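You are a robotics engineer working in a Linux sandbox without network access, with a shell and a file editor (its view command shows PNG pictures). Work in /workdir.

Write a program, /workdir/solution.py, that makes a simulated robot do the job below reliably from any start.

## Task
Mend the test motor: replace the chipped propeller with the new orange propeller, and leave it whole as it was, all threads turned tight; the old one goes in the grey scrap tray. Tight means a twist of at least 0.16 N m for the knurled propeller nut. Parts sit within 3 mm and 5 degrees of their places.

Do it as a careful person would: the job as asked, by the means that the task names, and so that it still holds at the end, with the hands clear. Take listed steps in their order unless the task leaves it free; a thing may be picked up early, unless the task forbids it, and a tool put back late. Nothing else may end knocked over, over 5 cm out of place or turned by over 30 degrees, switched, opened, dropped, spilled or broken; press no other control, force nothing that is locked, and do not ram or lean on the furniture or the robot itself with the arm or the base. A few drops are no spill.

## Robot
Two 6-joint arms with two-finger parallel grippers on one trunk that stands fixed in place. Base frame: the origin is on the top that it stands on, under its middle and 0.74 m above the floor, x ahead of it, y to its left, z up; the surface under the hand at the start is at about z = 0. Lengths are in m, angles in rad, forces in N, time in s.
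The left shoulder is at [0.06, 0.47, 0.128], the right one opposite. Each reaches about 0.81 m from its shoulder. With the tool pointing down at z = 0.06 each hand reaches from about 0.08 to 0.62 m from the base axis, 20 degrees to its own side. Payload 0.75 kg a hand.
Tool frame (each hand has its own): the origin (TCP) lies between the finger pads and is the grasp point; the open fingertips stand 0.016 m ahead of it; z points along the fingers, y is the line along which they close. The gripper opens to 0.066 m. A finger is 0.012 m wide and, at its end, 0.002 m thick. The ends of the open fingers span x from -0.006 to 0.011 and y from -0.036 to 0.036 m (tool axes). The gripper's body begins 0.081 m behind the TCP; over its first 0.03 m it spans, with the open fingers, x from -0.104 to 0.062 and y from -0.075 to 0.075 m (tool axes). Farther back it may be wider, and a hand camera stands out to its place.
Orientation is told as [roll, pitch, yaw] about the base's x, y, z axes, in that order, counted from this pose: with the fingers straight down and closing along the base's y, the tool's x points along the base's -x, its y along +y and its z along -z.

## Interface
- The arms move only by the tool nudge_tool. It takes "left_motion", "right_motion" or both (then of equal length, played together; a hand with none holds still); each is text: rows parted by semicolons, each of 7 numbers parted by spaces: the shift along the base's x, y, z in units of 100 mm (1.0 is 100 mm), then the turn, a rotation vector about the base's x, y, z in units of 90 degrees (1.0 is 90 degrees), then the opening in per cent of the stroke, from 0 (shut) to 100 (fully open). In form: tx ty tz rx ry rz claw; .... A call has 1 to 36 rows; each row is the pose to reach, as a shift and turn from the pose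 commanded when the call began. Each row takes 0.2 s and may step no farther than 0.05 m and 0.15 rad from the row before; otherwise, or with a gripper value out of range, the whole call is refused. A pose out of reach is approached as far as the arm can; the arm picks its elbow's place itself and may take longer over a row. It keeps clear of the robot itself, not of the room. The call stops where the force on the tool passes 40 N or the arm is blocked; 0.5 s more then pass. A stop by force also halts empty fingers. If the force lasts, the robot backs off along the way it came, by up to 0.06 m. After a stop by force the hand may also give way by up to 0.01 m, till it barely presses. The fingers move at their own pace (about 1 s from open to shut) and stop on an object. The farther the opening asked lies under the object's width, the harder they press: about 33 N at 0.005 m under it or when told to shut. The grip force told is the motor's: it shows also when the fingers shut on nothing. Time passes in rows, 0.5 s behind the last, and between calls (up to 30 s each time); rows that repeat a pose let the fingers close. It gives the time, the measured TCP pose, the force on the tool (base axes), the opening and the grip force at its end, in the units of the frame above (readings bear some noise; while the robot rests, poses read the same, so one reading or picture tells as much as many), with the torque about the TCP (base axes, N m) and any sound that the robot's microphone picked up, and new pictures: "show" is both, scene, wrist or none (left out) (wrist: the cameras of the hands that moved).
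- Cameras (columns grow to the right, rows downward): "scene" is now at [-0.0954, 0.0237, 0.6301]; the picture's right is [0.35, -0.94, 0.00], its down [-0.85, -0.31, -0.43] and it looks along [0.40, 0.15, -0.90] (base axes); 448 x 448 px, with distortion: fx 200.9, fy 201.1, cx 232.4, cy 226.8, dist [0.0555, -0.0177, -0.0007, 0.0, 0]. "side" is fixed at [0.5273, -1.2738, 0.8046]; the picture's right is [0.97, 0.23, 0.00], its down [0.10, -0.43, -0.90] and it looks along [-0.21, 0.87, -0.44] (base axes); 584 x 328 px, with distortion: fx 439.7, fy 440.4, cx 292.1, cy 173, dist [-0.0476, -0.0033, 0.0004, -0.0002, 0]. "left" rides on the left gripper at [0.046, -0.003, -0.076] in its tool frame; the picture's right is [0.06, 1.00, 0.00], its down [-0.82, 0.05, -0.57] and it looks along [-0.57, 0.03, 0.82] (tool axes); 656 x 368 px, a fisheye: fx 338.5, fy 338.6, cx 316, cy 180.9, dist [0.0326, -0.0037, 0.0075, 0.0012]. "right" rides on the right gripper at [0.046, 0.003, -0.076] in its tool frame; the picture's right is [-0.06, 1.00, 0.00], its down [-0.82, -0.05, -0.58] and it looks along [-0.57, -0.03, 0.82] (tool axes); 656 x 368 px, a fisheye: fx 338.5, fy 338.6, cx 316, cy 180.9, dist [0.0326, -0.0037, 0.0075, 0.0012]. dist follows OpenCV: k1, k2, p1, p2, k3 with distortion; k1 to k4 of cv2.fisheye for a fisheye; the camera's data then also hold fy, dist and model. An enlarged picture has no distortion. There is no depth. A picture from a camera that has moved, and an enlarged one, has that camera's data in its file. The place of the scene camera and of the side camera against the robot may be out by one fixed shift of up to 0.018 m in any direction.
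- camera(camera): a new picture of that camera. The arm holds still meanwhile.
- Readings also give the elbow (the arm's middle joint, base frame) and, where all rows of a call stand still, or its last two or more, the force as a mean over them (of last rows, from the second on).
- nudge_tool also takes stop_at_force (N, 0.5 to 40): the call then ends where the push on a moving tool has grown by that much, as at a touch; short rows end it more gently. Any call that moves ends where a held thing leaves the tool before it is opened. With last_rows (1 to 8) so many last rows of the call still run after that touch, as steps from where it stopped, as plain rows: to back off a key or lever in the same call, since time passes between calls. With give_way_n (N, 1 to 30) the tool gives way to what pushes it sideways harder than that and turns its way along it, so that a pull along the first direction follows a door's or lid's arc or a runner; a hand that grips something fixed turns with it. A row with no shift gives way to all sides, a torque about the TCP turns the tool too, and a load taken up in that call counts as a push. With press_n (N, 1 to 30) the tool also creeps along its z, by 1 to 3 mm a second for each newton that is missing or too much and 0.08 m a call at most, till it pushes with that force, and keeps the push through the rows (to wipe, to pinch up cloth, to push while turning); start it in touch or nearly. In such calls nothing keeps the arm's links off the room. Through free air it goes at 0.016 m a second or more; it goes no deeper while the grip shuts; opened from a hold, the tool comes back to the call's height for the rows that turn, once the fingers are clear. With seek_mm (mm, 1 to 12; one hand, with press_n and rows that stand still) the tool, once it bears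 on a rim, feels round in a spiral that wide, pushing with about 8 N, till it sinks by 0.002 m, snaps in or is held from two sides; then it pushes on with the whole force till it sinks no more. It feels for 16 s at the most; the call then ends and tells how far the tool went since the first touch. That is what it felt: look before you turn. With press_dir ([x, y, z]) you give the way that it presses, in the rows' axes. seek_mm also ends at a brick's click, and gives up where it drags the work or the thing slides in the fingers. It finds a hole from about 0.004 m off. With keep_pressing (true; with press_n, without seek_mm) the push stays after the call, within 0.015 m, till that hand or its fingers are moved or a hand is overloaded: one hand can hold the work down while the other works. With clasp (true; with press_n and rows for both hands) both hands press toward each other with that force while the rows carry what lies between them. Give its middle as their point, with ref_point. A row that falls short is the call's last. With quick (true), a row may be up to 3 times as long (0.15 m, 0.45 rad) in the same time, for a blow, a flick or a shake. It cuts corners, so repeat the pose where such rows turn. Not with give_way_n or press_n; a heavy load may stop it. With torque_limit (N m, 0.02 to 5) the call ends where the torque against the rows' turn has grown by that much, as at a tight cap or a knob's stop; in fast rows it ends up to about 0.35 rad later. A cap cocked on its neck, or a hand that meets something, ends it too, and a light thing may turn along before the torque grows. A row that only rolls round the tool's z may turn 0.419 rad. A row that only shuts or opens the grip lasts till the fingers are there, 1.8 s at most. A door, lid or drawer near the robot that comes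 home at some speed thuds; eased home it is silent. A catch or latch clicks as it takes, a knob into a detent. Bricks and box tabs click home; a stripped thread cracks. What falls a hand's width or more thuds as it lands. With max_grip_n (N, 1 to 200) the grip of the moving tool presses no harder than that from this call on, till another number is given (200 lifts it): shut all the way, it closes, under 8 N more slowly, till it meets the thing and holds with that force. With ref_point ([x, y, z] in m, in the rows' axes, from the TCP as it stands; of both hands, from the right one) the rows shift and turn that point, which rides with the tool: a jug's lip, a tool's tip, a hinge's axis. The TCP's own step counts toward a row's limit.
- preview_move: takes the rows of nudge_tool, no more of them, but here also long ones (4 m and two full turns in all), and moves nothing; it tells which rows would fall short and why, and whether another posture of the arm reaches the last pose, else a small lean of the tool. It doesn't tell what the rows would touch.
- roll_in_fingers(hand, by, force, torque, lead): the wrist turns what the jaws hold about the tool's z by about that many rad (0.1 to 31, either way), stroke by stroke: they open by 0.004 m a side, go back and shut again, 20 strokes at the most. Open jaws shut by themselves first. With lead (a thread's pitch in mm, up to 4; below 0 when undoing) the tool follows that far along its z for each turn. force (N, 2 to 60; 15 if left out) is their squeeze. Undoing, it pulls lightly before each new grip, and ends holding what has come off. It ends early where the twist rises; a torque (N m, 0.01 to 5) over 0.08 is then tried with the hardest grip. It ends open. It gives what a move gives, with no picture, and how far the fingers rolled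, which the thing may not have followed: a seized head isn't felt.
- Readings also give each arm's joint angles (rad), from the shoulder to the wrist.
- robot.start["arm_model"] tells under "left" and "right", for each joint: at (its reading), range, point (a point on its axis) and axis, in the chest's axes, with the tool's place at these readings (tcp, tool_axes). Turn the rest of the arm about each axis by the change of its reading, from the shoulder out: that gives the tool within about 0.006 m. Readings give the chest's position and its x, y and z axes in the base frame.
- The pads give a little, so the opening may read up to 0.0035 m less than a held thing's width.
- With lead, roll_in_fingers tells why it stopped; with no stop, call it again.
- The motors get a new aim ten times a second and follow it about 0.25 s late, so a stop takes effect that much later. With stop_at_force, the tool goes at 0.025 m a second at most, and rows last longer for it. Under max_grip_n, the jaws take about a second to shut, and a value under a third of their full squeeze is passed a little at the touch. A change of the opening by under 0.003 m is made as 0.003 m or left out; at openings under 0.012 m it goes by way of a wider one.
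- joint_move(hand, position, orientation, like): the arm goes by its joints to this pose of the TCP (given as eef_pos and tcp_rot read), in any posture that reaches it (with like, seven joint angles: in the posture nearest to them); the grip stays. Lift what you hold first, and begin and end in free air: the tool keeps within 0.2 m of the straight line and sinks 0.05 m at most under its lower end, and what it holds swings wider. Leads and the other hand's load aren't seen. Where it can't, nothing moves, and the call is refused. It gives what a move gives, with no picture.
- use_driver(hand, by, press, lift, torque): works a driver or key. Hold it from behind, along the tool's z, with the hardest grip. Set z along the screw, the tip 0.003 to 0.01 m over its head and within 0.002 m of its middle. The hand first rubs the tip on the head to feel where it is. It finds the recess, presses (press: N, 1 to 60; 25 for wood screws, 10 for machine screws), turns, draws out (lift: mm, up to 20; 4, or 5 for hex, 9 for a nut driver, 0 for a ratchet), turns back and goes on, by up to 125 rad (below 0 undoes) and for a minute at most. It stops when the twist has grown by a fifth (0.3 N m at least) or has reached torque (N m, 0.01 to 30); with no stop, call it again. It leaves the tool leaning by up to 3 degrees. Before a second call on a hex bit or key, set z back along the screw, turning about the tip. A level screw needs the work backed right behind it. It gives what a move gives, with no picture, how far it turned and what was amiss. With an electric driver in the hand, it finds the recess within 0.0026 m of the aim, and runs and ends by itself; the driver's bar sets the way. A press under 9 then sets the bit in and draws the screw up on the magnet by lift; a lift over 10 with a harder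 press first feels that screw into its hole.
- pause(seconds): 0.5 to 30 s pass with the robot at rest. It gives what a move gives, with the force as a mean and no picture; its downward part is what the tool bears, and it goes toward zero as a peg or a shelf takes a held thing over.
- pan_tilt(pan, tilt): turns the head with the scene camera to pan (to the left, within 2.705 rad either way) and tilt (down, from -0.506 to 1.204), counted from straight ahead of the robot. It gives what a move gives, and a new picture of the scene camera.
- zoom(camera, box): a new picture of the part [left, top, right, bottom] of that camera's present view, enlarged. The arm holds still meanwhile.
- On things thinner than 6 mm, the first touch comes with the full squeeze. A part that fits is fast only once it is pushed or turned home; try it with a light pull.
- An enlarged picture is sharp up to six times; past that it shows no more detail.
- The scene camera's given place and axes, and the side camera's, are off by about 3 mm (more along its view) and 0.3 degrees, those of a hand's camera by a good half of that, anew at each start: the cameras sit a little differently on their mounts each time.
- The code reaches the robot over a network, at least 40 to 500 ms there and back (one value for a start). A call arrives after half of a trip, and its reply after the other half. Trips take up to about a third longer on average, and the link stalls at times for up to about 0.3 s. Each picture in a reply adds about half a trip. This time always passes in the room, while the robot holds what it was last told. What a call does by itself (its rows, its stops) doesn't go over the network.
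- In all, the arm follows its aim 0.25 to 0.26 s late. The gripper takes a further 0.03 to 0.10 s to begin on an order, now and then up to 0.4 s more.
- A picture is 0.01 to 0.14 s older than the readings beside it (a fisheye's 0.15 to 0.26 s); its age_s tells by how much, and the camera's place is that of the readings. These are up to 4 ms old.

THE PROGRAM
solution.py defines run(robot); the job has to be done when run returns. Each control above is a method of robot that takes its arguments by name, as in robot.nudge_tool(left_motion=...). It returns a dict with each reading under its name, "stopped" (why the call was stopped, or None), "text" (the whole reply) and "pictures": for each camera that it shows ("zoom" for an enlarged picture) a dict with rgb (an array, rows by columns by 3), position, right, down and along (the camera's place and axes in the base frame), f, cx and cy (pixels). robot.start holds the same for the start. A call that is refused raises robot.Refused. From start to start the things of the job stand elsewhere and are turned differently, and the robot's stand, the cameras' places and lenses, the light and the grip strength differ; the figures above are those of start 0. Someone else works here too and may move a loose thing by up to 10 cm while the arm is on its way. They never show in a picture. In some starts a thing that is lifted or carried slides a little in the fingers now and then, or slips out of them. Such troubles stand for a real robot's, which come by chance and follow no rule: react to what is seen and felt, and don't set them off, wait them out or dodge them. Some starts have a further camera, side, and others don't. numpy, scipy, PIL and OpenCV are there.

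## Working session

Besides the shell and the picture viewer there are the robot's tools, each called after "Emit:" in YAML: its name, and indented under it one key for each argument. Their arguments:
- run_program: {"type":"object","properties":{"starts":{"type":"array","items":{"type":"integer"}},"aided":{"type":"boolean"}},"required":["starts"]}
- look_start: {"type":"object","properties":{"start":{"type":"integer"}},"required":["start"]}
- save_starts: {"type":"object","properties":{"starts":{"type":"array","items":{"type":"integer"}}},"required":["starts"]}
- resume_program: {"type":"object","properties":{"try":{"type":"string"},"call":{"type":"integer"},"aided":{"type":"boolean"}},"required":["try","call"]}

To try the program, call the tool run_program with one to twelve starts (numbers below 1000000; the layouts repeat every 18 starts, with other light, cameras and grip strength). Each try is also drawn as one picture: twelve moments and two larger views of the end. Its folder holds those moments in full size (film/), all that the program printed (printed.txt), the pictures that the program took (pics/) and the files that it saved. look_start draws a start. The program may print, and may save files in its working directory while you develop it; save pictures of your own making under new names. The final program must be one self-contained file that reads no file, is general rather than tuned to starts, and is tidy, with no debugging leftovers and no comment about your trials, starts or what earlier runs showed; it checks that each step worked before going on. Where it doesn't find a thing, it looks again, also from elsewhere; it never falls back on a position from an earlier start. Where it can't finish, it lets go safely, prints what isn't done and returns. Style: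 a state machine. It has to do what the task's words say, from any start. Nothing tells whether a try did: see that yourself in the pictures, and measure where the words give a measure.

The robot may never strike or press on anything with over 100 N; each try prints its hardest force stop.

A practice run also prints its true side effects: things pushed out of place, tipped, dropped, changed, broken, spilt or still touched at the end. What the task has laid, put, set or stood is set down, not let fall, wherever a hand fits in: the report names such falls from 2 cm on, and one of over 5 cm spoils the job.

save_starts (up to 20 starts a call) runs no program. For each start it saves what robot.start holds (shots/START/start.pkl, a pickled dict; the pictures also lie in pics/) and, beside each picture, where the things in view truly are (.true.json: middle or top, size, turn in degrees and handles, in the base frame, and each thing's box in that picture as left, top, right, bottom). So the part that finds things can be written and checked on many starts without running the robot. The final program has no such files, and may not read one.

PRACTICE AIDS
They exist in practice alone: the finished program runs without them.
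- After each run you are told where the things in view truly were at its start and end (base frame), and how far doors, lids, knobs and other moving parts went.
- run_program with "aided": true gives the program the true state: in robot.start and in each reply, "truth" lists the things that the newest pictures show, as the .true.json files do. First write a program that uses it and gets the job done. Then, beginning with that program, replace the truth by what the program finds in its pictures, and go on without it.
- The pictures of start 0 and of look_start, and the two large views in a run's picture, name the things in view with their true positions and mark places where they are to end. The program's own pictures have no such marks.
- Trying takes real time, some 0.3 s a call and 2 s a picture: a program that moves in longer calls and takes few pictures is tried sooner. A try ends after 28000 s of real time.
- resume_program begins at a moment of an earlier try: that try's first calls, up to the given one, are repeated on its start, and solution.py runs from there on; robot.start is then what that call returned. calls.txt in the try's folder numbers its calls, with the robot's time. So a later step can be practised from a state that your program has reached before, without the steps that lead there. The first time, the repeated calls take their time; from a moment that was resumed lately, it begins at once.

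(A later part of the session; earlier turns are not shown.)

```bash
cd /workdir; ls; ls dev dev/sol; wc -l dev/sol/*; cat dev/build.sh; cat dev/sol/p7_job.py
```

```text
__pycache__
dev
pics
runs
shots
solution.py
start0
dev:
005_start0.npy
005_start4.npy
018_start0.views.pkl
a10.py
a11.py
a2.py
a3.py
a4.py
a5.py
a6.py
a7.py
a8.py
a9.py
b1.py
b2.py
b3.py
b4.py
b5.py
b6.py
b7.py
b8.py
base.py
build.sh
cam.py
dbg.py
e1.py
e10.py
e11.py
e12.py
e13.py
e14.py
e15.py
e16.py
e17.py
e2.py
e3.py
e4.py
e5.py
e6.py
e7.py
e8.py
e9.py
ed.py
edges.py
grid.py
hand.py
hand2.py
mont.py
off.py
ring.py
show.py
sol
sol.py
sol_bak1
t1.py
t2.py
t3.py
t4.py
t5.py
t6.py
t_blade.py
t_blade2.py
t_col.py
t_like.py
t_reg.py
t_ring.py
t_shaft.py
t_tip.py

dev/sol:
p0_head.py
p1_view.py
p2_grid.py
p3_edges.py
p4_find.py
p5_arm.py
p6_eyes.py
p7_job.py
   86 dev/sol/p0_head.py
   94 dev/sol/p1_view.py
  112 dev/sol/p2_grid.py
   72 dev/sol/p3_edges.py
  186 dev/sol/p4_find.py
  252 dev/sol/p5_arm.py
  107 dev/sol/p6_eyes.py
  718 dev/sol/p7_job.py
 1627 total
#!/bin/bash
# build.sh final | dev | RUN STATE
cd /workdir/dev
if [ "$1" = final ]; then cat sol/p*.py > ../solution.py; exit; fi
cat sol/p*.py dbg.py > ../solution.py
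if [ "$1" != dev ]; then
  sed -i "s#^RESUME = None#RESUME = '/workdir/runs/$1/state$2.pkl'#" ../solution.py
  T=$(grep "^== $2 t=" ../runs/$1/log.txt | sed 's/.* t=\([0-9.]*\).*/\1/')
  grep " $T s" ../runs/$1/calls.txt | tail -3
fi
python3 -m py_compile ../solution.py
# ---------------------------------------------------------------- the job

REST = np.array([0.26, 0.42, 0.30])
OTHER_REST = np.array([0.28, -0.42, 0.28])
PINCH = np.array([0.003, 0.0, 0.0174])   # the fingertips' middle, in the tool's axes
TRAVEL_HEIGHT, HOVER_HEIGHT = 0.185, 0.15
STROKE_END = 2.85
NUT_GRIP = 0.004                         # the TCP's height over the nut's top while turning it
NUT_RUN = 0.008                          # how far the nut rises till it is off the thread
THREAD_PITCH = 0.00125
TIGHT, TIGHT_AIM = 0.17, 0.19            # N m
BLADES_TRUE = math.radians(3)
FULL_GRIP = 200
LEANS = (0.0, -0.2, 0.2, -0.4, 0.4, -0.6, 0.6)
PATIENCE = 10                            # how often one step is begun at the most

ORANGE, BRASS, STEEL = ((0, 0), (0.7, 9)), ((0.55, 0), (9, 0.58)), ((0.78, 0.6), (9, 9))   # least and most tint
MOTOR_BOXES = ((PLATE_HALF, PLATE_HALF, 0, PLATE_TOP), (0.035, 0.035, 0, 0.08), (0.015, 0.075, 0, 0.065),
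               (0.116, 0.013, 0.076, 0.09), (0.014, 0.014, 0, SHAFT_TIP))


def hand_points(gap):
    """Points on the fingers and on the gripper's body, in the tool's axes."""
    fingers = [PINCH + [i * (0.005 + 0.2 * back), j * (gap / 2 + k * min(0.002 + 0.5 * back, 0.042)), -back]
               for back in np.arange(0, 0.1, 0.01) for i in (-1, 0, 1) for j in (-1, 1) for k in (0, 0.5, 1)]
    body = [[x, y, z] for x in np.linspace(-0.104, 0.07, 9) for y in np.linspace(-0.075, 0.075, 8) for z in (-0.08, -0.11)]
    return np.array(fingers), np.array(body)


@dataclass(eq=False)
class Part:
    name: str
    height: float
    width: float
    seat: float              # height of its underside on the motor
    rings: tuple             # radii of the edges on its top
    tint: tuple
    tips: float              # how far over its underside the fingertips hold it
    place: np.ndarray = None  # the middle of its underside, while it lies about
    yaw: float = 0.0

    @property
    def has_blades(self):
        return "propeller" in self.name

    @property
    def box(self):
        return 0.116 if self.has_blades else self.width / 2, self.width / 2, 0, self.height

    def find(self, view, guess, span, slack=0.0, cell=0.00025):
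        """The middle of its top near a guess, and how well it fits."""
        if not self.rings:
            return find_spinner(view, guess, span, slack)
        top, score = find_ring(view, self.rings, guess, span, slack, cell)
        tint = tint_round(view, top)
        return top, score * bool(np.all((tint > self.tint[0]) & (tint < self.tint[1])))


class State(Enum):
    SURVEY = auto()
    UNSCREW = auto()
    TAKE_OFF = auto()
    SET_ASIDE = auto()
    SCRAP = auto()
    PICK_UP = auto()
    PUT_ON = auto()
    SCREW_ON = auto()
    SNAP_ON = auto()
    SEARCH = auto()
    INSPECT = auto()
    DONE = auto()


class Job:
    """The state machine.  Each state's method notes what it achieved; the next state follows from that."""

    def __init__(self, robot):
        self.robot, self.arm = robot, Arm(robot, "left")
        self.eyes = Eyes(robot, self.arm)
        self.old = Part("chipped propeller", 0.012, 0.025, 0.077, (0.0074, 0.0111), ORANGE, 0.003)
        self.new = Part("new propeller", 0.012, 0.025, 0.077, (0.0074, 0.0111), ORANGE, 0.003)
        self.washer = Part("washer", 0.008, 0.023, 0.089, (0.0043, 0.0105), STEEL, 0.0025)
        self.nut = Part("nut", 0.014, 0.026, 0.097, (0.0043, 0.012), BRASS, 0.0025)
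        self.spinner = Part("spinner", 0.048, 0.039, 0.091, (), (), 0.003)
        self.on_motor = [self.old, self.washer, self.nut, self.spinner]
        self.wanted = [self.new, self.washer, self.nut, self.spinner]
        self.nut_state, self.nut_rise, self.turns_undone = "tight", 0.0, 0.0
        self.stand = self.blade_yaw = self.stance = self.plan = self.tray = None
        self.held = self.hold = self.hold_pitch = self.hold_skew = self.lost = None
        self.surveyed = self.awkward = self.scrapped = self.crooked = self.snapped = self.inspected = False
        self.visits = Counter()

    # ---- the machine

    def next_step(self):
        stripping = self.old in self.on_motor or self.crooked
        if not self.surveyed:
            return State.SURVEY, None
        if self.lost:
            return State.SEARCH, self.lost
        if self.held is self.old:
            return State.SCRAP, self.old
        if self.held:
            return (State.SET_ASIDE if stripping or self.awkward else State.PUT_ON), self.held
        if stripping:
            top = self.on_motor[-1]
            return (State.UNSCREW if top is self.nut and self.nut_state != "free" else State.TAKE_OFF), top
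        if not self.scrapped:
            return State.PICK_UP, self.old
        if self.nut in self.on_motor and self.nut_state != "tight":
            return State.SCREW_ON, self.nut
        if self.on_motor != self.wanted:
            return State.PICK_UP, self.wanted[len(self.on_motor)]
        if not self.snapped:
            return State.SNAP_ON, self.spinner
        return (State.DONE if self.inspected else State.INSPECT), None

    def work(self):
        while True:
            state, part = self.next_step()
            if state is State.DONE:
                print("The motor is mended.")
                return
            self.visits[state, part] += 1
            if self.visits[state, part] > PATIENCE:
                return self.give_up()
            try:
                getattr(self, state.name.lower())(part)
            except (Trouble, self.robot.Refused, np.linalg.LinAlgError) as trouble:
                print(f"{state.name}{f' ({part.name})' if part else ''}: {trouble}")
                self.recover()

    def recover(self):
        """Get clear after a trouble, and note whether what was held is still there."""
        arm = self.arm
        for _ in range(2):
            try:
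                arm.come_to_rest()
                if self.held and not self.holds(self.held):
                    self.lost, self.held = self.held, None
                    self.lost.place = at(arm.place + arm.axes @ self.hold, 0)
                if not self.held and arm.opening == 0:
                    arm.grip(max(arm.width + 0.012, 0.04))
                self.rise()
                return
            except Trouble as trouble:
                print(f"While getting clear: {trouble}")

    def give_up(self):
        try:
            if self.held:
                self.set_aside(self.held)
            self.rest()
        except Trouble as trouble:
            print(f"While getting clear: {trouble}")
        undone = [f"the {part.name} is not on the motor" for part in self.wanted if part not in self.on_motor]
        undone += ["the chipped propeller is not in the tray"] * (not self.scrapped)
        undone += ["the propeller is not straight"] * self.crooked
        undone += ["the nut is not tight"] * (self.nut_state != "tight")
        undone += ["the spinner has not snapped home"] * (not self.snapped)
        print("Not done: " + "; ".join(undone or ["the last check failed"]) + ".")

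    # ---- getting about

    def rise(self, height=TRAVEL_HEIGHT):
        arm = self.arm
        if arm.place[2] < height - 0.01:
            place = at(arm.place, height)
            arm.go(place, arm.reaching(place, yaw_of(arm.axes), pitch_of(arm.axes)), pace=0.015)

    def travel(self, place, yaw, pitch=0.0, about=None):
        """Up, across and down to a pose."""
        arm = self.arm
        self.rise()
        over = at(place, max(place[2], TRAVEL_HEIGHT))
        arm.go(over, arm.reaching(over, yaw, pitch, about))
        if place[2] < TRAVEL_HEIGHT:
            arm.go(place, arm.reaching(place, yaw, pitch, about))

    def back_away(self):
        """Draw the hand back along its fingers, and up."""
        arm = self.arm
        place = arm.place - 0.1 * arm.axes[:, 2]
        if abs(pitch_of(arm.axes)) > 0.25 and arm.can_take(place, arm.axes):
            arm.go(place, arm.axes, pace=0.015)
        self.rise()

    def rest(self):
        self.travel(REST + at(self.arm.place_error, 0), 0.0)

    def mat_in_view(self, place, yaw):
        """The share of free mat in what the hand's camera would show from over a place."""
        ahead, aside = np.meshgrid(np.linspace(-0.02, 0.2, 12), np.linspace(-0.14, 0.14, 15))
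        points = at(place, 0) + ahead[..., None] * heading(yaw) + aside[..., None] * heading(yaw + math.pi / 2)
        cells = (points[..., 1::-1] - [self.plan.y[0, 0], self.plan.x[0, 0]]) / self.plan.cell
        return float(np.mean(sample(self.plan.room, cells) > 0))

    def lying_about(self, but):
        return [part for part in (self.old, *self.wanted) if part.place is not None and part is not but]

    def clearance(self, part, place, axes):
        """The least gap between the open hand, on its way to a pose at a part, and everything else."""
        fingers, body = (np.vstack([place + (points - back * UP) @ axes.T for back in (0, 0.025, 0.05, 0.08)])
                         for points in hand_points(part.width + 0.022))
        hand = np.vstack([fingers, body])
        leaflet = self.eyes.mat[1, 0] - 0.035 + 0.6 * hand[:, 2] - hand[:, 0]
        return min(body[:, 2].min(), leaflet.min(),
                   *(box_gap(hand, self.stand, self.blade_yaw, box) for box in MOTOR_BOXES[self.on_plate(part.place):]),
                   *(box_gap(hand, other.place, other.yaw, other.box) for other in self.lying_about(part)))

    def approach(self, part, skew, pitch, leans=(0.0,)):
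        """The yaw and pitch at a part on the table: within reach, the hand clear of everything, the mat in view."""
        ways = []
        for yaw in part.yaw + skew + np.arange(0, 2 * math.pi, math.pi if part.has_blades else 0.2):
            for lean in leans:
                axes = tool_axes(yaw, pitch + lean)
                place = part.place + part.tips * UP - axes @ PINCH
                gap = self.clearance(part, place, axes)
                merit = self.mat_in_view(part.place, yaw) + 150 * min(gap - 0.006, 0) + 20 * min(gap - 0.02, 0)
                ways.append((merit - 0.5 * (lean != 0) - abs(lean), gap, yaw, pitch + lean, place, axes))
        for _, gap, yaw, pitch, place, axes in sorted(ways, key=lambda way: -way[0]):
            if gap > -0.005 and self.arm.can_take(place, axes):
                return yaw, pitch
        raise Trouble("the hand cannot get at that place")

    def choose_stance(self):
        """The yaw and pitch at which parts go on and off the motor: across the blades, within reach, the mat in view."""
        arm, high, stances = self.arm, at(self.stand, 0.15), []
        for skew in np.arange(-0.45, 0.46, 0.05):
            for yaw in (self.blade_yaw + skew, self.blade_yaw + skew + math.pi):
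                pitches = [p for p in np.arange(0, -0.5, -0.01) if arm.stretch(high, tool_axes(yaw, p)) < STRETCH]
                if pitches and abs(arm.roll_for(high, yaw)) < STROKE_END:
                    stances.append((self.mat_in_view(high, yaw) + 3 * pitches[0] - 0.5 * abs(skew), yaw, pitches[0]))
        if not stances:
            raise Trouble("the motor is out of reach")
        self.stance = max(stances)[1:]

    def free_spot(self, part):
        """A place on the mat, and a yaw, at which a part can be set down and picked up again."""
        plan, room = self.plan, self.plan.room
        for other in self.lying_about(part):
            for along in np.linspace(-0.11, 0.11, 9) if other.has_blades else [0]:
                room = np.minimum(room, plan.distance(other.place + along * heading(other.yaw)) - 0.02)
        from_stand, from_shoulder = plan.distance(self.stand), plan.distance(self.arm.shoulder + self.arm.place_error)
        shortfalls = (0.055 - room, 0.16 - from_stand, 0.28 - from_shoulder, from_shoulder - 0.5,
                      plan.x - self.eyes.mat[1, 0] + 0.07)
        merit = -sum(np.maximum(each, 0) for each in shortfalls) - 0.03 * from_stand + 0.03 * np.minimum(room, 0.08)
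        reach = np.linspace(0, 0.11 * part.has_blades, 12)
        spots = [(*plan.best(merit - mean_over(room < 0.02, plan.cell, blade_points(yaw, reach))), yaw)
                 for yaw in np.arange(0, math.pi, 0.4)]
        return max(spots, key=lambda spot: spot[1])[::2]

    # ---- seeing the work

    def see_shaft(self, span=0.008):
        """Bring the shaft's place up to date, from its tip or from the spinner; gives the picture."""
        if self.spinner in self.on_motor:
            view = self.eyes.look()
            top, score = self.spinner.find(view, self.top_on_motor(self.spinner), span)
            found = score > 0.55
        else:
            view = self.eyes.close_up(at(self.stand, SHAFT_TIP - 0.004))
            top, score = find_ring(view, [TIP_RADIUS], at(self.stand, SHAFT_TIP), span, cell=0.00015)
            found = score > (0.6 if apart(top, self.stand) < 0.0025 else 0.78)
        if not found:
            self.surveyed = False
            raise Trouble("the motor does not show where it was")
        self.stand = at(top, 0)
        return view

    def see_blades(self, view):
        """Note whether the new propeller lies as the stand has it."""
        place, yaw, share = find_plate(view, self.stand, 0.002, self.blade_yaw)
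        if share > 0.3 and apart(place, self.stand) < 0.003:
            self.blade_yaw = yaw
        blades, orange = blade_direction(view, at(self.stand, BLADE_HEIGHT))
        self.crooked = bool(orange > 0.3 and abs(nearest(blades - self.blade_yaw, 0, math.pi)) > BLADES_TRUE)
        if self.crooked:
            raise Trouble("the propeller is not straight")

    def on_plate(self, place):
< truncated lines 389-518 >
...         raise Trouble("the motor does not show")
        self.stand, self.blade_yaw = at(stand, 0), nearest(yaw, blades, math.pi / 2)
        self.plan = eyes.find_mat(view, self.stand)
        arm.place_error = at(eyes.head_shift, 0)
        self.choose_stance()
        self.travel(at(self.stand, 0.23 if self.held else 0.2) - 0.03 * heading(self.stance[0]) * (not self.held), *self.stance)
        place, yaw, share = find_plate(eyes.look(), self.stand, 0.08)
        if not eyes.fixed or share < 0.3:
            raise Trouble("the hand's camera does not show the stand on its mat")
        eyes.correct_head(view, at(place - self.stand, 0), np.eye(3))
        self.stand, self.blade_yaw = at(place, 0), nearest(yaw, self.blade_yaw, math.pi / 2)
        self.plan = eyes.find_mat(view, self.stand)
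        self.choose_stance()
        if self.tray is None:
            self.see_propeller(self.new, view)
            self.see_tray(view, at([0.28, 0.0], TRAY_RIM), 0.3)
        self.surveyed = True

    def park_other_arm(self):
        other = Arm(self.robot, "right")
        other.come_to_rest()
        if other.place[1] > OTHER_REST[1] + 0.07:
            shift = OTHER_REST - other.place
            if other.send([(shift * k / 16, np.zeros(3), 100) for k in range(1, 17)]):
                raise Trouble("the right arm could not get out of the way")

    def see_tray(self, view, guess, span):
        place, yaw, share = find_rectangle(view, guess, span, TRAY_HALVES, np.arange(0, math.pi, 0.04), 0.002)
        if share < 0.4:
            raise Trouble("the tray does not show")
        self.tray = place, yaw

    def see_propeller(self, part, view):
        for guess in propeller_candidates(view, at(BENCH, part.height / 2), 0.32):
            top, score = part.find(view, at(guess, part.height), 0.02, cell=0.0007)
            if score > 0.6:
                part.place, part.yaw = at(top, 0), blade_direction(view, at(top, part.height / 2))[0]
                return
        raise Trouble(f"the {part.name} does not show")

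    def take_off(self, part):
        arm, axes = self.arm, tool_axes(*self.stance)
        self.open_for(part)
        self.over_motor(0.165 if part is self.spinner else 0.15, *self.stance)
        view = self.eyes.look()
        self.see_shaft()
        top = self.top_on_motor(part)
        self.grasp(part, top, axes, blade_direction(view, at(top, BLADE_HEIGHT))[0])
        self.on_motor.remove(part)
        self.crooked, self.snapped, arm.heard = self.crooked and not part.has_blades, False, ""
        axes = tool_axes(self.stance[0], self.hold_pitch)
        if not arm.slide(self.tool_for(at(self.stand, SHAFT_TIP + 0.006), axes), axes, step=0.006):
            arm.slide(self.tool_for(top - UP * part.height, axes), axes)
            self.release()
            self.on_motor.append(part)
            if part is self.nut:
                self.nut_state = "loose"
            raise Trouble("it does not come off")

    def set_aside(self, part):
        arm = self.arm
        part.place, part.yaw = self.free_spot(part)
        spot = part.place
        try:
            yaw, pitch = self.approach(part, self.hold_skew * part.has_blades, self.hold_pitch)
            axes = tool_axes(yaw, pitch)
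            self.travel(self.tool_for(at(spot, 0.075), axes), yaw, pitch)
            self.eyes.look()
            arm.go(self.tool_for(at(spot, 0.025), axes), axes, pace=0.015)
            self.check_hold()
            arm.slide(self.tool_for(at(spot, 0.006), axes), axes, step=0.008)
            arm.slide(self.tool_for(at(spot, 0.0005), axes), axes)
            if arm.place[2] > self.tool_for(at(spot, 0.0065), axes)[2]:
                raise Trouble("something is in the way")
        except Trouble:
            self.plan.room = np.minimum(self.plan.room, self.plan.distance(spot) + 0.015)
            raise
        part.place = at(arm.place + arm.axes @ self.hold, 0)
        self.release()
        self.rise()

    def pick_up(self, part):
        arm, way = self.arm, self.sight(part)
        if way:
            axes, top = tool_axes(*way), part.place + part.height * UP
            arm.go(top + UP * 0.014 - axes @ PINCH, axes, pace=0.015)
            self.eyes.look()
            top, score = self.see_part(part, top, 0.008, 0.0 if self.eyes.fixed else 0.004)
            if score > 0.65:
                self.grasp(part, top, axes, part.yaw)
                return self.back_away()
            self.back_away()
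        self.lost = part
        raise Trouble("it is not where it was")

    def put_on(self, part):
        arm, (yaw, pitch) = self.arm, self.stance
        aside = heading(nearest(yaw + math.pi / 2, bearing(arm.shoulder - self.stand), math.pi))
        self.over_motor(TRAVEL_HEIGHT, yaw, self.hold_pitch, 0.015 * heading(yaw) + 0.045 * aside)
        self.check_hold()
        self.see_shaft()
        if not any(self.thread(part, attempt) for attempt in range(3)):
            self.awkward = True
            raise Trouble("it does not go onto the shaft")
        self.release()
        part.place, self.lost = self.stand, part
        if not self.mount(part):
            raise Trouble("it does not show on the shaft")

    def thread(self, part, attempt):
        """Lower the held part over the shaft to its seat; gives whether it got there, else draws it off again."""
        arm, yaw = self.arm, self.stance[0]
        seat = part.seat + (NUT_RUN if part is self.nut else 0.001 if part is self.spinner else 0)
        self.over_motor(self.tool_for(UP * (SHAFT_TIP + 0.01), arm.axes)[2], yaw, self.hold_pitch)
        if not self.check_hold():
            return False
        if part.has_blades:
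            yaw = nearest(self.blade_yaw + self.hold_skew, yaw, math.pi)
        axes = tool_axes(yaw, self.hold_pitch)
        aim = self.stand + 0.0006 * math.sqrt(attempt) * heading(2.4 * attempt + self.visits[State.PUT_ON, part])
        arm.settle(self.tool_for(at(aim, SHAFT_TIP + 0.004), axes), axes, within=0.0004, height=0.002)
        if arm.slide(self.tool_for(at(aim, SHAFT_TIP - 0.005), axes), axes, step=0.0025):
            arm.slide(self.tool_for(at(aim, seat), axes), axes, step=0.004)
        if arm.place[2] < self.tool_for(at(aim, seat + 0.004), axes)[2]:
            return True
        arm.slide(self.tool_for(at(aim, SHAFT_TIP + 0.008), axes), axes, step=0.006)
        return False

    def snap_on(self, spinner):
        """Press the spinner home with the fingertips on its dome."""
        arm, axes = self.arm, tool_axes(*self.stance)
        if "snap" not in arm.heard:
            self.over_motor(0.165, *self.stance)
            self.see_shaft()
            arm.grip(0.016, FULL_GRIP)
            place = self.top_on_motor(spinner) - 0.002 * UP - axes @ PINCH
            arm.settle(at(place, arm.place[2]), axes, within=0.0008, height=0.004)
            arm.slide(place - 0.003 * UP, axes)
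            arm.press(34, until="snap")
            self.open_for(spinner)
            self.rise()
        self.snapped = "snap" in arm.heard
        if not self.snapped:
            raise Trouble("it does not snap home")

    def straddle_nut(self, roll):
        """Set the open fingers round the nut, their turning axis on its middle, and note how high it stands."""
        arm, nut = self.arm, self.nut
        yaw = roll + bearing(self.stand - arm.place_error - arm.shoulder)
        if arm.place[2] > 0.135 or abs(arm.joints[ROLL] - roll) > 0.3:
            self.open_for(nut)
            self.over_motor(0.15, yaw, 0.0)
            self.eyes.look()
            self.see_shaft()
            place = self.top_on_motor(nut) + (NUT_GRIP + 0.002) * UP
            if not arm.slide(place, arm.reaching(place, yaw, limit=0.594), step=0.008):
                raise Trouble("the fingers met something")
        self.eyes.look()
        heights = nut.seat + nut.height + np.arange(-0.001, NUT_RUN + 0.002, 0.0005)
        height, score = ring_on_shaft(self.see_shaft(0.003), nut.rings, self.stand, heights)
        if score > 0.5:
            self.nut_rise = float(np.clip(height - nut.seat - nut.height, 0, NUT_RUN))
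        place = self.top_on_motor(nut) + NUT_GRIP * UP
        arm.settle(place, arm.reaching(place, yaw, limit=0.594), within=0.0008, height=0.0015)

    def grip_nut(self, force):
        self.arm.grip(0, force)
        if not self.holds(self.nut):
            raise Trouble("the fingers missed the nut")
        self.nut_state = "loose"

    def stroke(self, start, force, **options):
        """Turn the nut through the wrist's range and swing the open fingers back; gives whether it was stopped."""
        arm = self.arm
        self.grip_nut(force)
        stopped = arm.roll(-start, **options)
        rise = (arm.joints[ROLL] - start) / (2 * math.pi) * THREAD_PITCH
        self.nut_rise = float(np.clip(self.nut_rise + rise, 0, NUT_RUN))
        arm.grip(self.nut.width + 0.01)
        arm.roll(start)
        return stopped

    def unscrew(self, nut):
        for _ in range(14):
            self.straddle_nut(-STROKE_END)
            risen = self.nut_rise > NUT_RUN - 0.0015
            if self.stroke(-STROKE_END, FULL_GRIP if self.nut_rise < 0.0015 else 15):
                raise Trouble("the turn was stopped")
            self.turns_undone += STROKE_END / math.pi
            if risen and self.turns_undone > NUT_RUN / THREAD_PITCH + 0.5:
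                self.nut_state = "free"
                return
        raise Trouble("the nut does not rise")

    def screw_on(self, nut):
        self.turns_undone = 0.0
        for _ in range(14):
            self.straddle_nut(STROKE_END)
            stopped = self.stroke(STROKE_END, 15, pace=0.2 if self.nut_rise < 0.0025 else 0.41, torque_limit=0.09)
            if stopped and self.nut_rise < 0.002 and self.tighten():
                self.nut_state = "tight"
                self.over_motor(0.165, *self.stance)
                return self.see_blades(self.eyes.look())
        raise Trouble("the nut does not come tight")

    def tighten(self):
        """Turn the seated nut in small steps till it takes the twist; gives whether it did."""
        arm, idle, twists = self.arm, [], []
        self.straddle_nut(STROKE_END)
        for _ in range(4):
            arm.roll(arm.aim[ROLL] - 0.05)
            idle.append(arm.twist)
        self.grip_nut(FULL_GRIP)
        for _ in range(24):
            arm.roll(arm.aim[ROLL] - 0.05)
            twists.append(arm.twist - np.mean(idle[1:]))
            if len(twists) > 1 and min(twists[-2:]) > TIGHT_AIM:
                break
        arm.grip(self.nut.width + 0.01)
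        return np.mean(sorted(twists)[-2:]) > TIGHT

    def scrap(self, part):
        arm, eyes = self.arm, self.eyes
        self.rise()
        before = eyes.overview(self.tray[0], 0.26)
        self.see_tray(before, self.tray[0], 0.12)
        middle, along = self.tray
        yaw = nearest(along, 0, math.pi) + self.hold_skew
        spot = middle + 0.004 * heading(nearest(along + math.pi / 2, bearing(middle - arm.shoulder), math.pi))
        self.travel(at(spot, 0.1), yaw, self.hold_pitch, along)
        self.check_hold()
        yaw = nearest(along, 0, math.pi) + self.hold_skew
        axes = arm.reaching(at(spot, 0.065), yaw, self.hold_pitch, along)
        arm.settle(self.tool_for(at(spot, 0.04), axes), axes, within=0.003, height=0.005)
        eyes.look()
        near_end = middle + 0.11 * heading(nearest(along, bearing(before.place - middle), math.pi))
        if likeness(before, eyes.overview(middle, 0.26), near_end, 0.045) < 0.5:
            raise Trouble("the tray has moved")
        lean = np.linalg.norm(turn_of(axes @ tool_axes(yaw, self.hold_pitch).T))
        arm.slide(self.tool_for(at(spot, TRAY_FLOOR + 0.001 + 0.012 * lean), axes), axes, step=0.006)
        self.release(0.008)
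        part.place, part.yaw, self.lost = self.on_floor(spot), along, part
        arm.go(arm.place - 0.04 * axes[:, 2], axes, pace=0.01)
        top, score = part.find(eyes.look(), part.place + part.height * UP, 0.022, cell=0.0004)
        self.rise()
        if score < 0.6 or not self.in_tray(top):
            raise Trouble("it does not show in the tray")
        part.place, self.lost, self.scrapped = self.on_floor(top), None, True

    def lookouts(self, near):
        """Pictures from ever farther afield, each with the place that it is of."""
        self.rest()
        yield self.eyes.overview(near, 0.15), near
        for turn in (-2.1, 0.0, 2.1):
            yaw = bearing(near - self.arm.shoulder) + turn
            self.travel(at([min(near[0], self.eyes.mat[1, 0] - 0.05), near[1]], 0.22) - 0.04 * heading(yaw), yaw)
            yield self.eyes.look(), near
        for turn in np.arange(6) * math.pi / 3:
            self.rest()
            yield self.eyes.overview(near + 0.22 * heading(turn), 0.15), near + 0.22 * heading(turn)

    def likely_places(self, part, view, middle):
        """Where a picture seems to show a part, the likeliest first."""
        found = []
        for step in np.mgrid[-3:4, -3:4].reshape(2, -1).T:
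            guess = self.on_floor(middle + at(0.04 * step, 0)) + part.height * UP
            if view.shows(view.project(guess)):
                top, score = part.find(view, guess, 0.03, cell=0.0006)
                if score > 0.55 and all(apart(top, other.place) > 0.02 for other in self.lying_about(part)):
                    found.append((score, *self.on_floor(top)))
        return [np.array(entry[1:]) for entry in sorted(found, reverse=True)]

    def search(self, part):
        near, tried = part.place, []
        if apart(near, self.stand) < 0.04 and self.mount(part):
            return
        for view, middle in self.lookouts(near):
            for place in self.likely_places(part, view, middle)[:4]:
                if all(apart(place, other) > 0.015 for other in tried) and apart(place, self.stand) > 0.03:
                    tried.append(place)
                    if self.confirm(part, place):
                        self.lost, self.scrapped = None, self.in_tray(part.place) if part is self.old else self.scrapped
                        return
        part.place = near
        raise Trouble("it cannot be found")

    def confirm(self, part, place):
        part.place = place
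        try:
            return self.sight(part) is not None
        except Trouble as trouble:
            print(f"While looking for the {part.name}: {trouble}")
            return False

    def inspect(self, _):
        self.over_motor(0.17, *self.stance)
        self.see_blades(self.see_shaft())
        self.rest()
        old = self.old
        top, score = old.find(self.eyes.overview(old.place, 0.14), old.place + old.height * UP, 0.03, cell=0.0006)
        if (score < 0.55 or not self.in_tray(top)) and self.visits[State.INSPECT, None] == 1:
            self.lost = old
            raise Trouble("the chipped propeller does not show in the tray")
        self.inspected = True


def run(robot):
    Job(robot).work()
```

```bash
cd /workdir; sed -n 255,400p dev/sol/p7_job.py
```

```text
    def see_shaft(self, span=0.008):
        """Bring the shaft's place up to date, from its tip or from the spinner; gives the picture."""
        if self.spinner in self.on_motor:
            view = self.eyes.look()
            top, score = self.spinner.find(view, self.top_on_motor(self.spinner), span)
            found = score > 0.55
        else:
            view = self.eyes.close_up(at(self.stand, SHAFT_TIP - 0.004))
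            top, score = find_ring(view, [TIP_RADIUS], at(self.stand, SHAFT_TIP), span, cell=0.00015)
            found = score > (0.6 if apart(top, self.stand) < 0.0025 else 0.78)
        if not found:
            self.surveyed = False
            raise Trouble("the motor does not show where it was")
        self.stand = at(top, 0)
        return view

    def see_blades(self, view):
        """Note whether the new propeller lies as the stand has it."""
        place, yaw, share = find_plate(view, self.stand, 0.002, self.blade_yaw)
        if share > 0.3 and apart(place, self.stand) < 0.003:
            self.blade_yaw = yaw
        blades, orange = blade_direction(view, at(self.stand, BLADE_HEIGHT))
        self.crooked = bool(orange > 0.3 and abs(nearest(blades - self.blade_yaw, 0, math.pi)) > BLADES_TRUE)
        if self.crooked:
            raise Trouble("the propeller is not straight")

    def on_plate(self, place):
        return box_gap(at(place, 0.001)[None], self.stand, self.blade_yaw, MOTOR_BOXES[0]) < 0

    def in_tray(self, place):
        return self.tray is not None and box_gap(at(place, 0)[None], *self.tray, (*TRAY_HALVES, -1, 1)) < 0

    def on_floor(self, place):
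        """A place brought down onto the table, the stand's plate or the tray's floor."""
        return at(place, PLATE_TOP if self.on_plate(place) else TRAY_FLOOR * self.in_tray(place))

    def sight(self, part):
        """Hover over a part that lies about and note how it lies; gives the way to it, if it shows."""
        skew = nearest(self.stance[0] - self.blade_yaw, 0, math.pi) * part.has_blades
        self.open_for(part)
        yaw, pitch = self.approach(part, skew, self.stance[1], LEANS)
        along = tool_axes(yaw, pitch)[:, 2]
        self.travel(part.place + along * (HOVER_HEIGHT - part.place[2]) / along[2] - 0.015 * heading(yaw), yaw, pitch)
        view = self.eyes.look()
        top, score = part.find(view, part.place + part.height * UP, 0.025, cell=0.0004)
        if score < 0.72:
            return None
        top = view.along_ray(top, self.on_floor(top)[2] + part.height)
        part.place = top - part.height * UP
        if part.has_blades:
            part.yaw = blade_direction(view, top - part.height / 2 * UP)[0]
        way = self.approach(part, skew, self.stance[1], LEANS)
        if abs(nearest(way[0] - yaw)) > 0.25 or way[1] != pitch:
            along = tool_axes(*way)[:, 2]
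            self.travel(part.place + along * (HOVER_HEIGHT - part.place[2]) / along[2], *way)
        return way

    def mount(self, part):
        """Look whether a part lies on the shaft, on top of the others; if so, note it."""
        if part is self.nut:
            self.nut_state, self.nut_rise = "free", NUT_RUN
        self.open_for(part)
        self.over_motor(0.165, *self.stance)
        view = self.eyes.look()
        fits = [self.see_part(each, self.top_on_motor(each), 0.006, 0.002)[1] for each in [part] + self.on_motor[-1:]]
        if fits[0] < max([0.35] + fits[1:]):
            return False
        self.on_motor.append(part)
        part.place = self.lost = None
        if self.new in self.on_motor:
            self.see_blades(view)
        return True

    def see_part(self, part, guess, span, slack=0.0):
        """The middle of a part's top, from close by."""
        view = self.eyes.close_up(guess, 0.02 + span / 2) if part.rings else self.eyes.look()
        return part.find(view, guess, span, slack)

    def holds(self, part):
        return -0.004 < self.arm.width - part.width < 0.002

    def check_hold(self):
        """Note how the held part sits in the fingers; gives whether it sits well."""
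        arm, part, view = self.arm, self.held, self.eyes.look()
        if not self.holds(part):
            raise Trouble("it is no longer in the fingers")
        guess = arm.place + arm.axes @ self.hold
        close = self.eyes.close_up(guess) if part.rings else view
        top, score = part.find(close, guess, 0.008, 0.004)
        if score < 0.45:
            return False
        if part.has_blades:
            self.hold_skew = nearest(yaw_of(arm.axes) - blade_direction(view, top - 0.006 * UP)[0], 0, math.pi)
        self.hold = arm.axes.T @ (top - arm.place)
        return not part.rings or abs(ring_tilt(close, part.rings, top, -arm.axes[:, 1])[1]) < 0.075

    def tool_for(self, underside, axes):
        """Where the tool is when the middle of the held part's underside is at a place."""
        return underside + UP * self.held.height - axes @ self.hold

    def top_on_motor(self, part):
        return at(self.stand, part.seat + part.height + self.nut_rise * (part is self.nut))

    # ---- handling

    def open_for(self, part):
        if self.arm.width < part.width + 0.018:
            self.arm.grip(part.width + 0.022)

    def grasp(self, part, top, axes, yaw):
        """Come down round a part from just over it and close the fingers."""
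        arm = self.arm
        place = top + UP * (part.tips - part.height) - axes @ PINCH
        arm.settle(at(place, arm.place[2]), axes, within=0.0012, height=0.004)
        if not arm.slide(place + 0.002 * UP, axes, step=0.008):
            raise Trouble("the fingers met something")
        arm.settle(place, axes, within=0.0008)
        arm.grip(0, 15 if part is self.spinner else 20)
        if not self.holds(part):
            raise Trouble(f"the fingers closed to {arm.width * 1000:.0f} mm")
        self.held, self.hold, self.hold_pitch = part, arm.axes.T @ (top - arm.place) * [1, 0, 1], pitch_of(arm.axes)
        self.hold_skew, part.place = nearest(yaw_of(arm.axes) - yaw, 0, math.pi), None
        self.awkward = abs(self.hold_pitch - self.stance[1]) > 0.1

    def release(self, spread=0.016):
        if not self.holds(self.held):
            raise Trouble("it is no longer in the fingers")
        part, self.held = self.held, None
        self.arm.grip(part.width + spread)

    def over_motor(self, height, yaw, pitch, aside=np.zeros(3)):
        """Hover with the fingertips, or what they hold, over the shaft."""
        arm = self.arm
        place = at(self.stand, height) + aside - tool_axes(yaw, pitch) @ (self.hold if self.held else PINCH) * [1, 1, 0]
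        if apart(arm.place, place) > 0.02 or abs(arm.joints[ROLL] - arm.roll_for(place, yaw)) > 0.5:
            self.travel(at(place, max(height, TRAVEL_HEIGHT)), yaw, pitch)
        arm.settle(place, arm.reaching(place, yaw, pitch, limit=STRETCH + 0.008), within=0.003, height=0.005)

    # ---- the states

    def survey(self, _):
        """Clear the view, then find the stand and the mat."""
        arm, eyes = self.arm, self.eyes
        self.park_other_arm()
        if not self.held:
            arm.grip(FULL_GAP)
```

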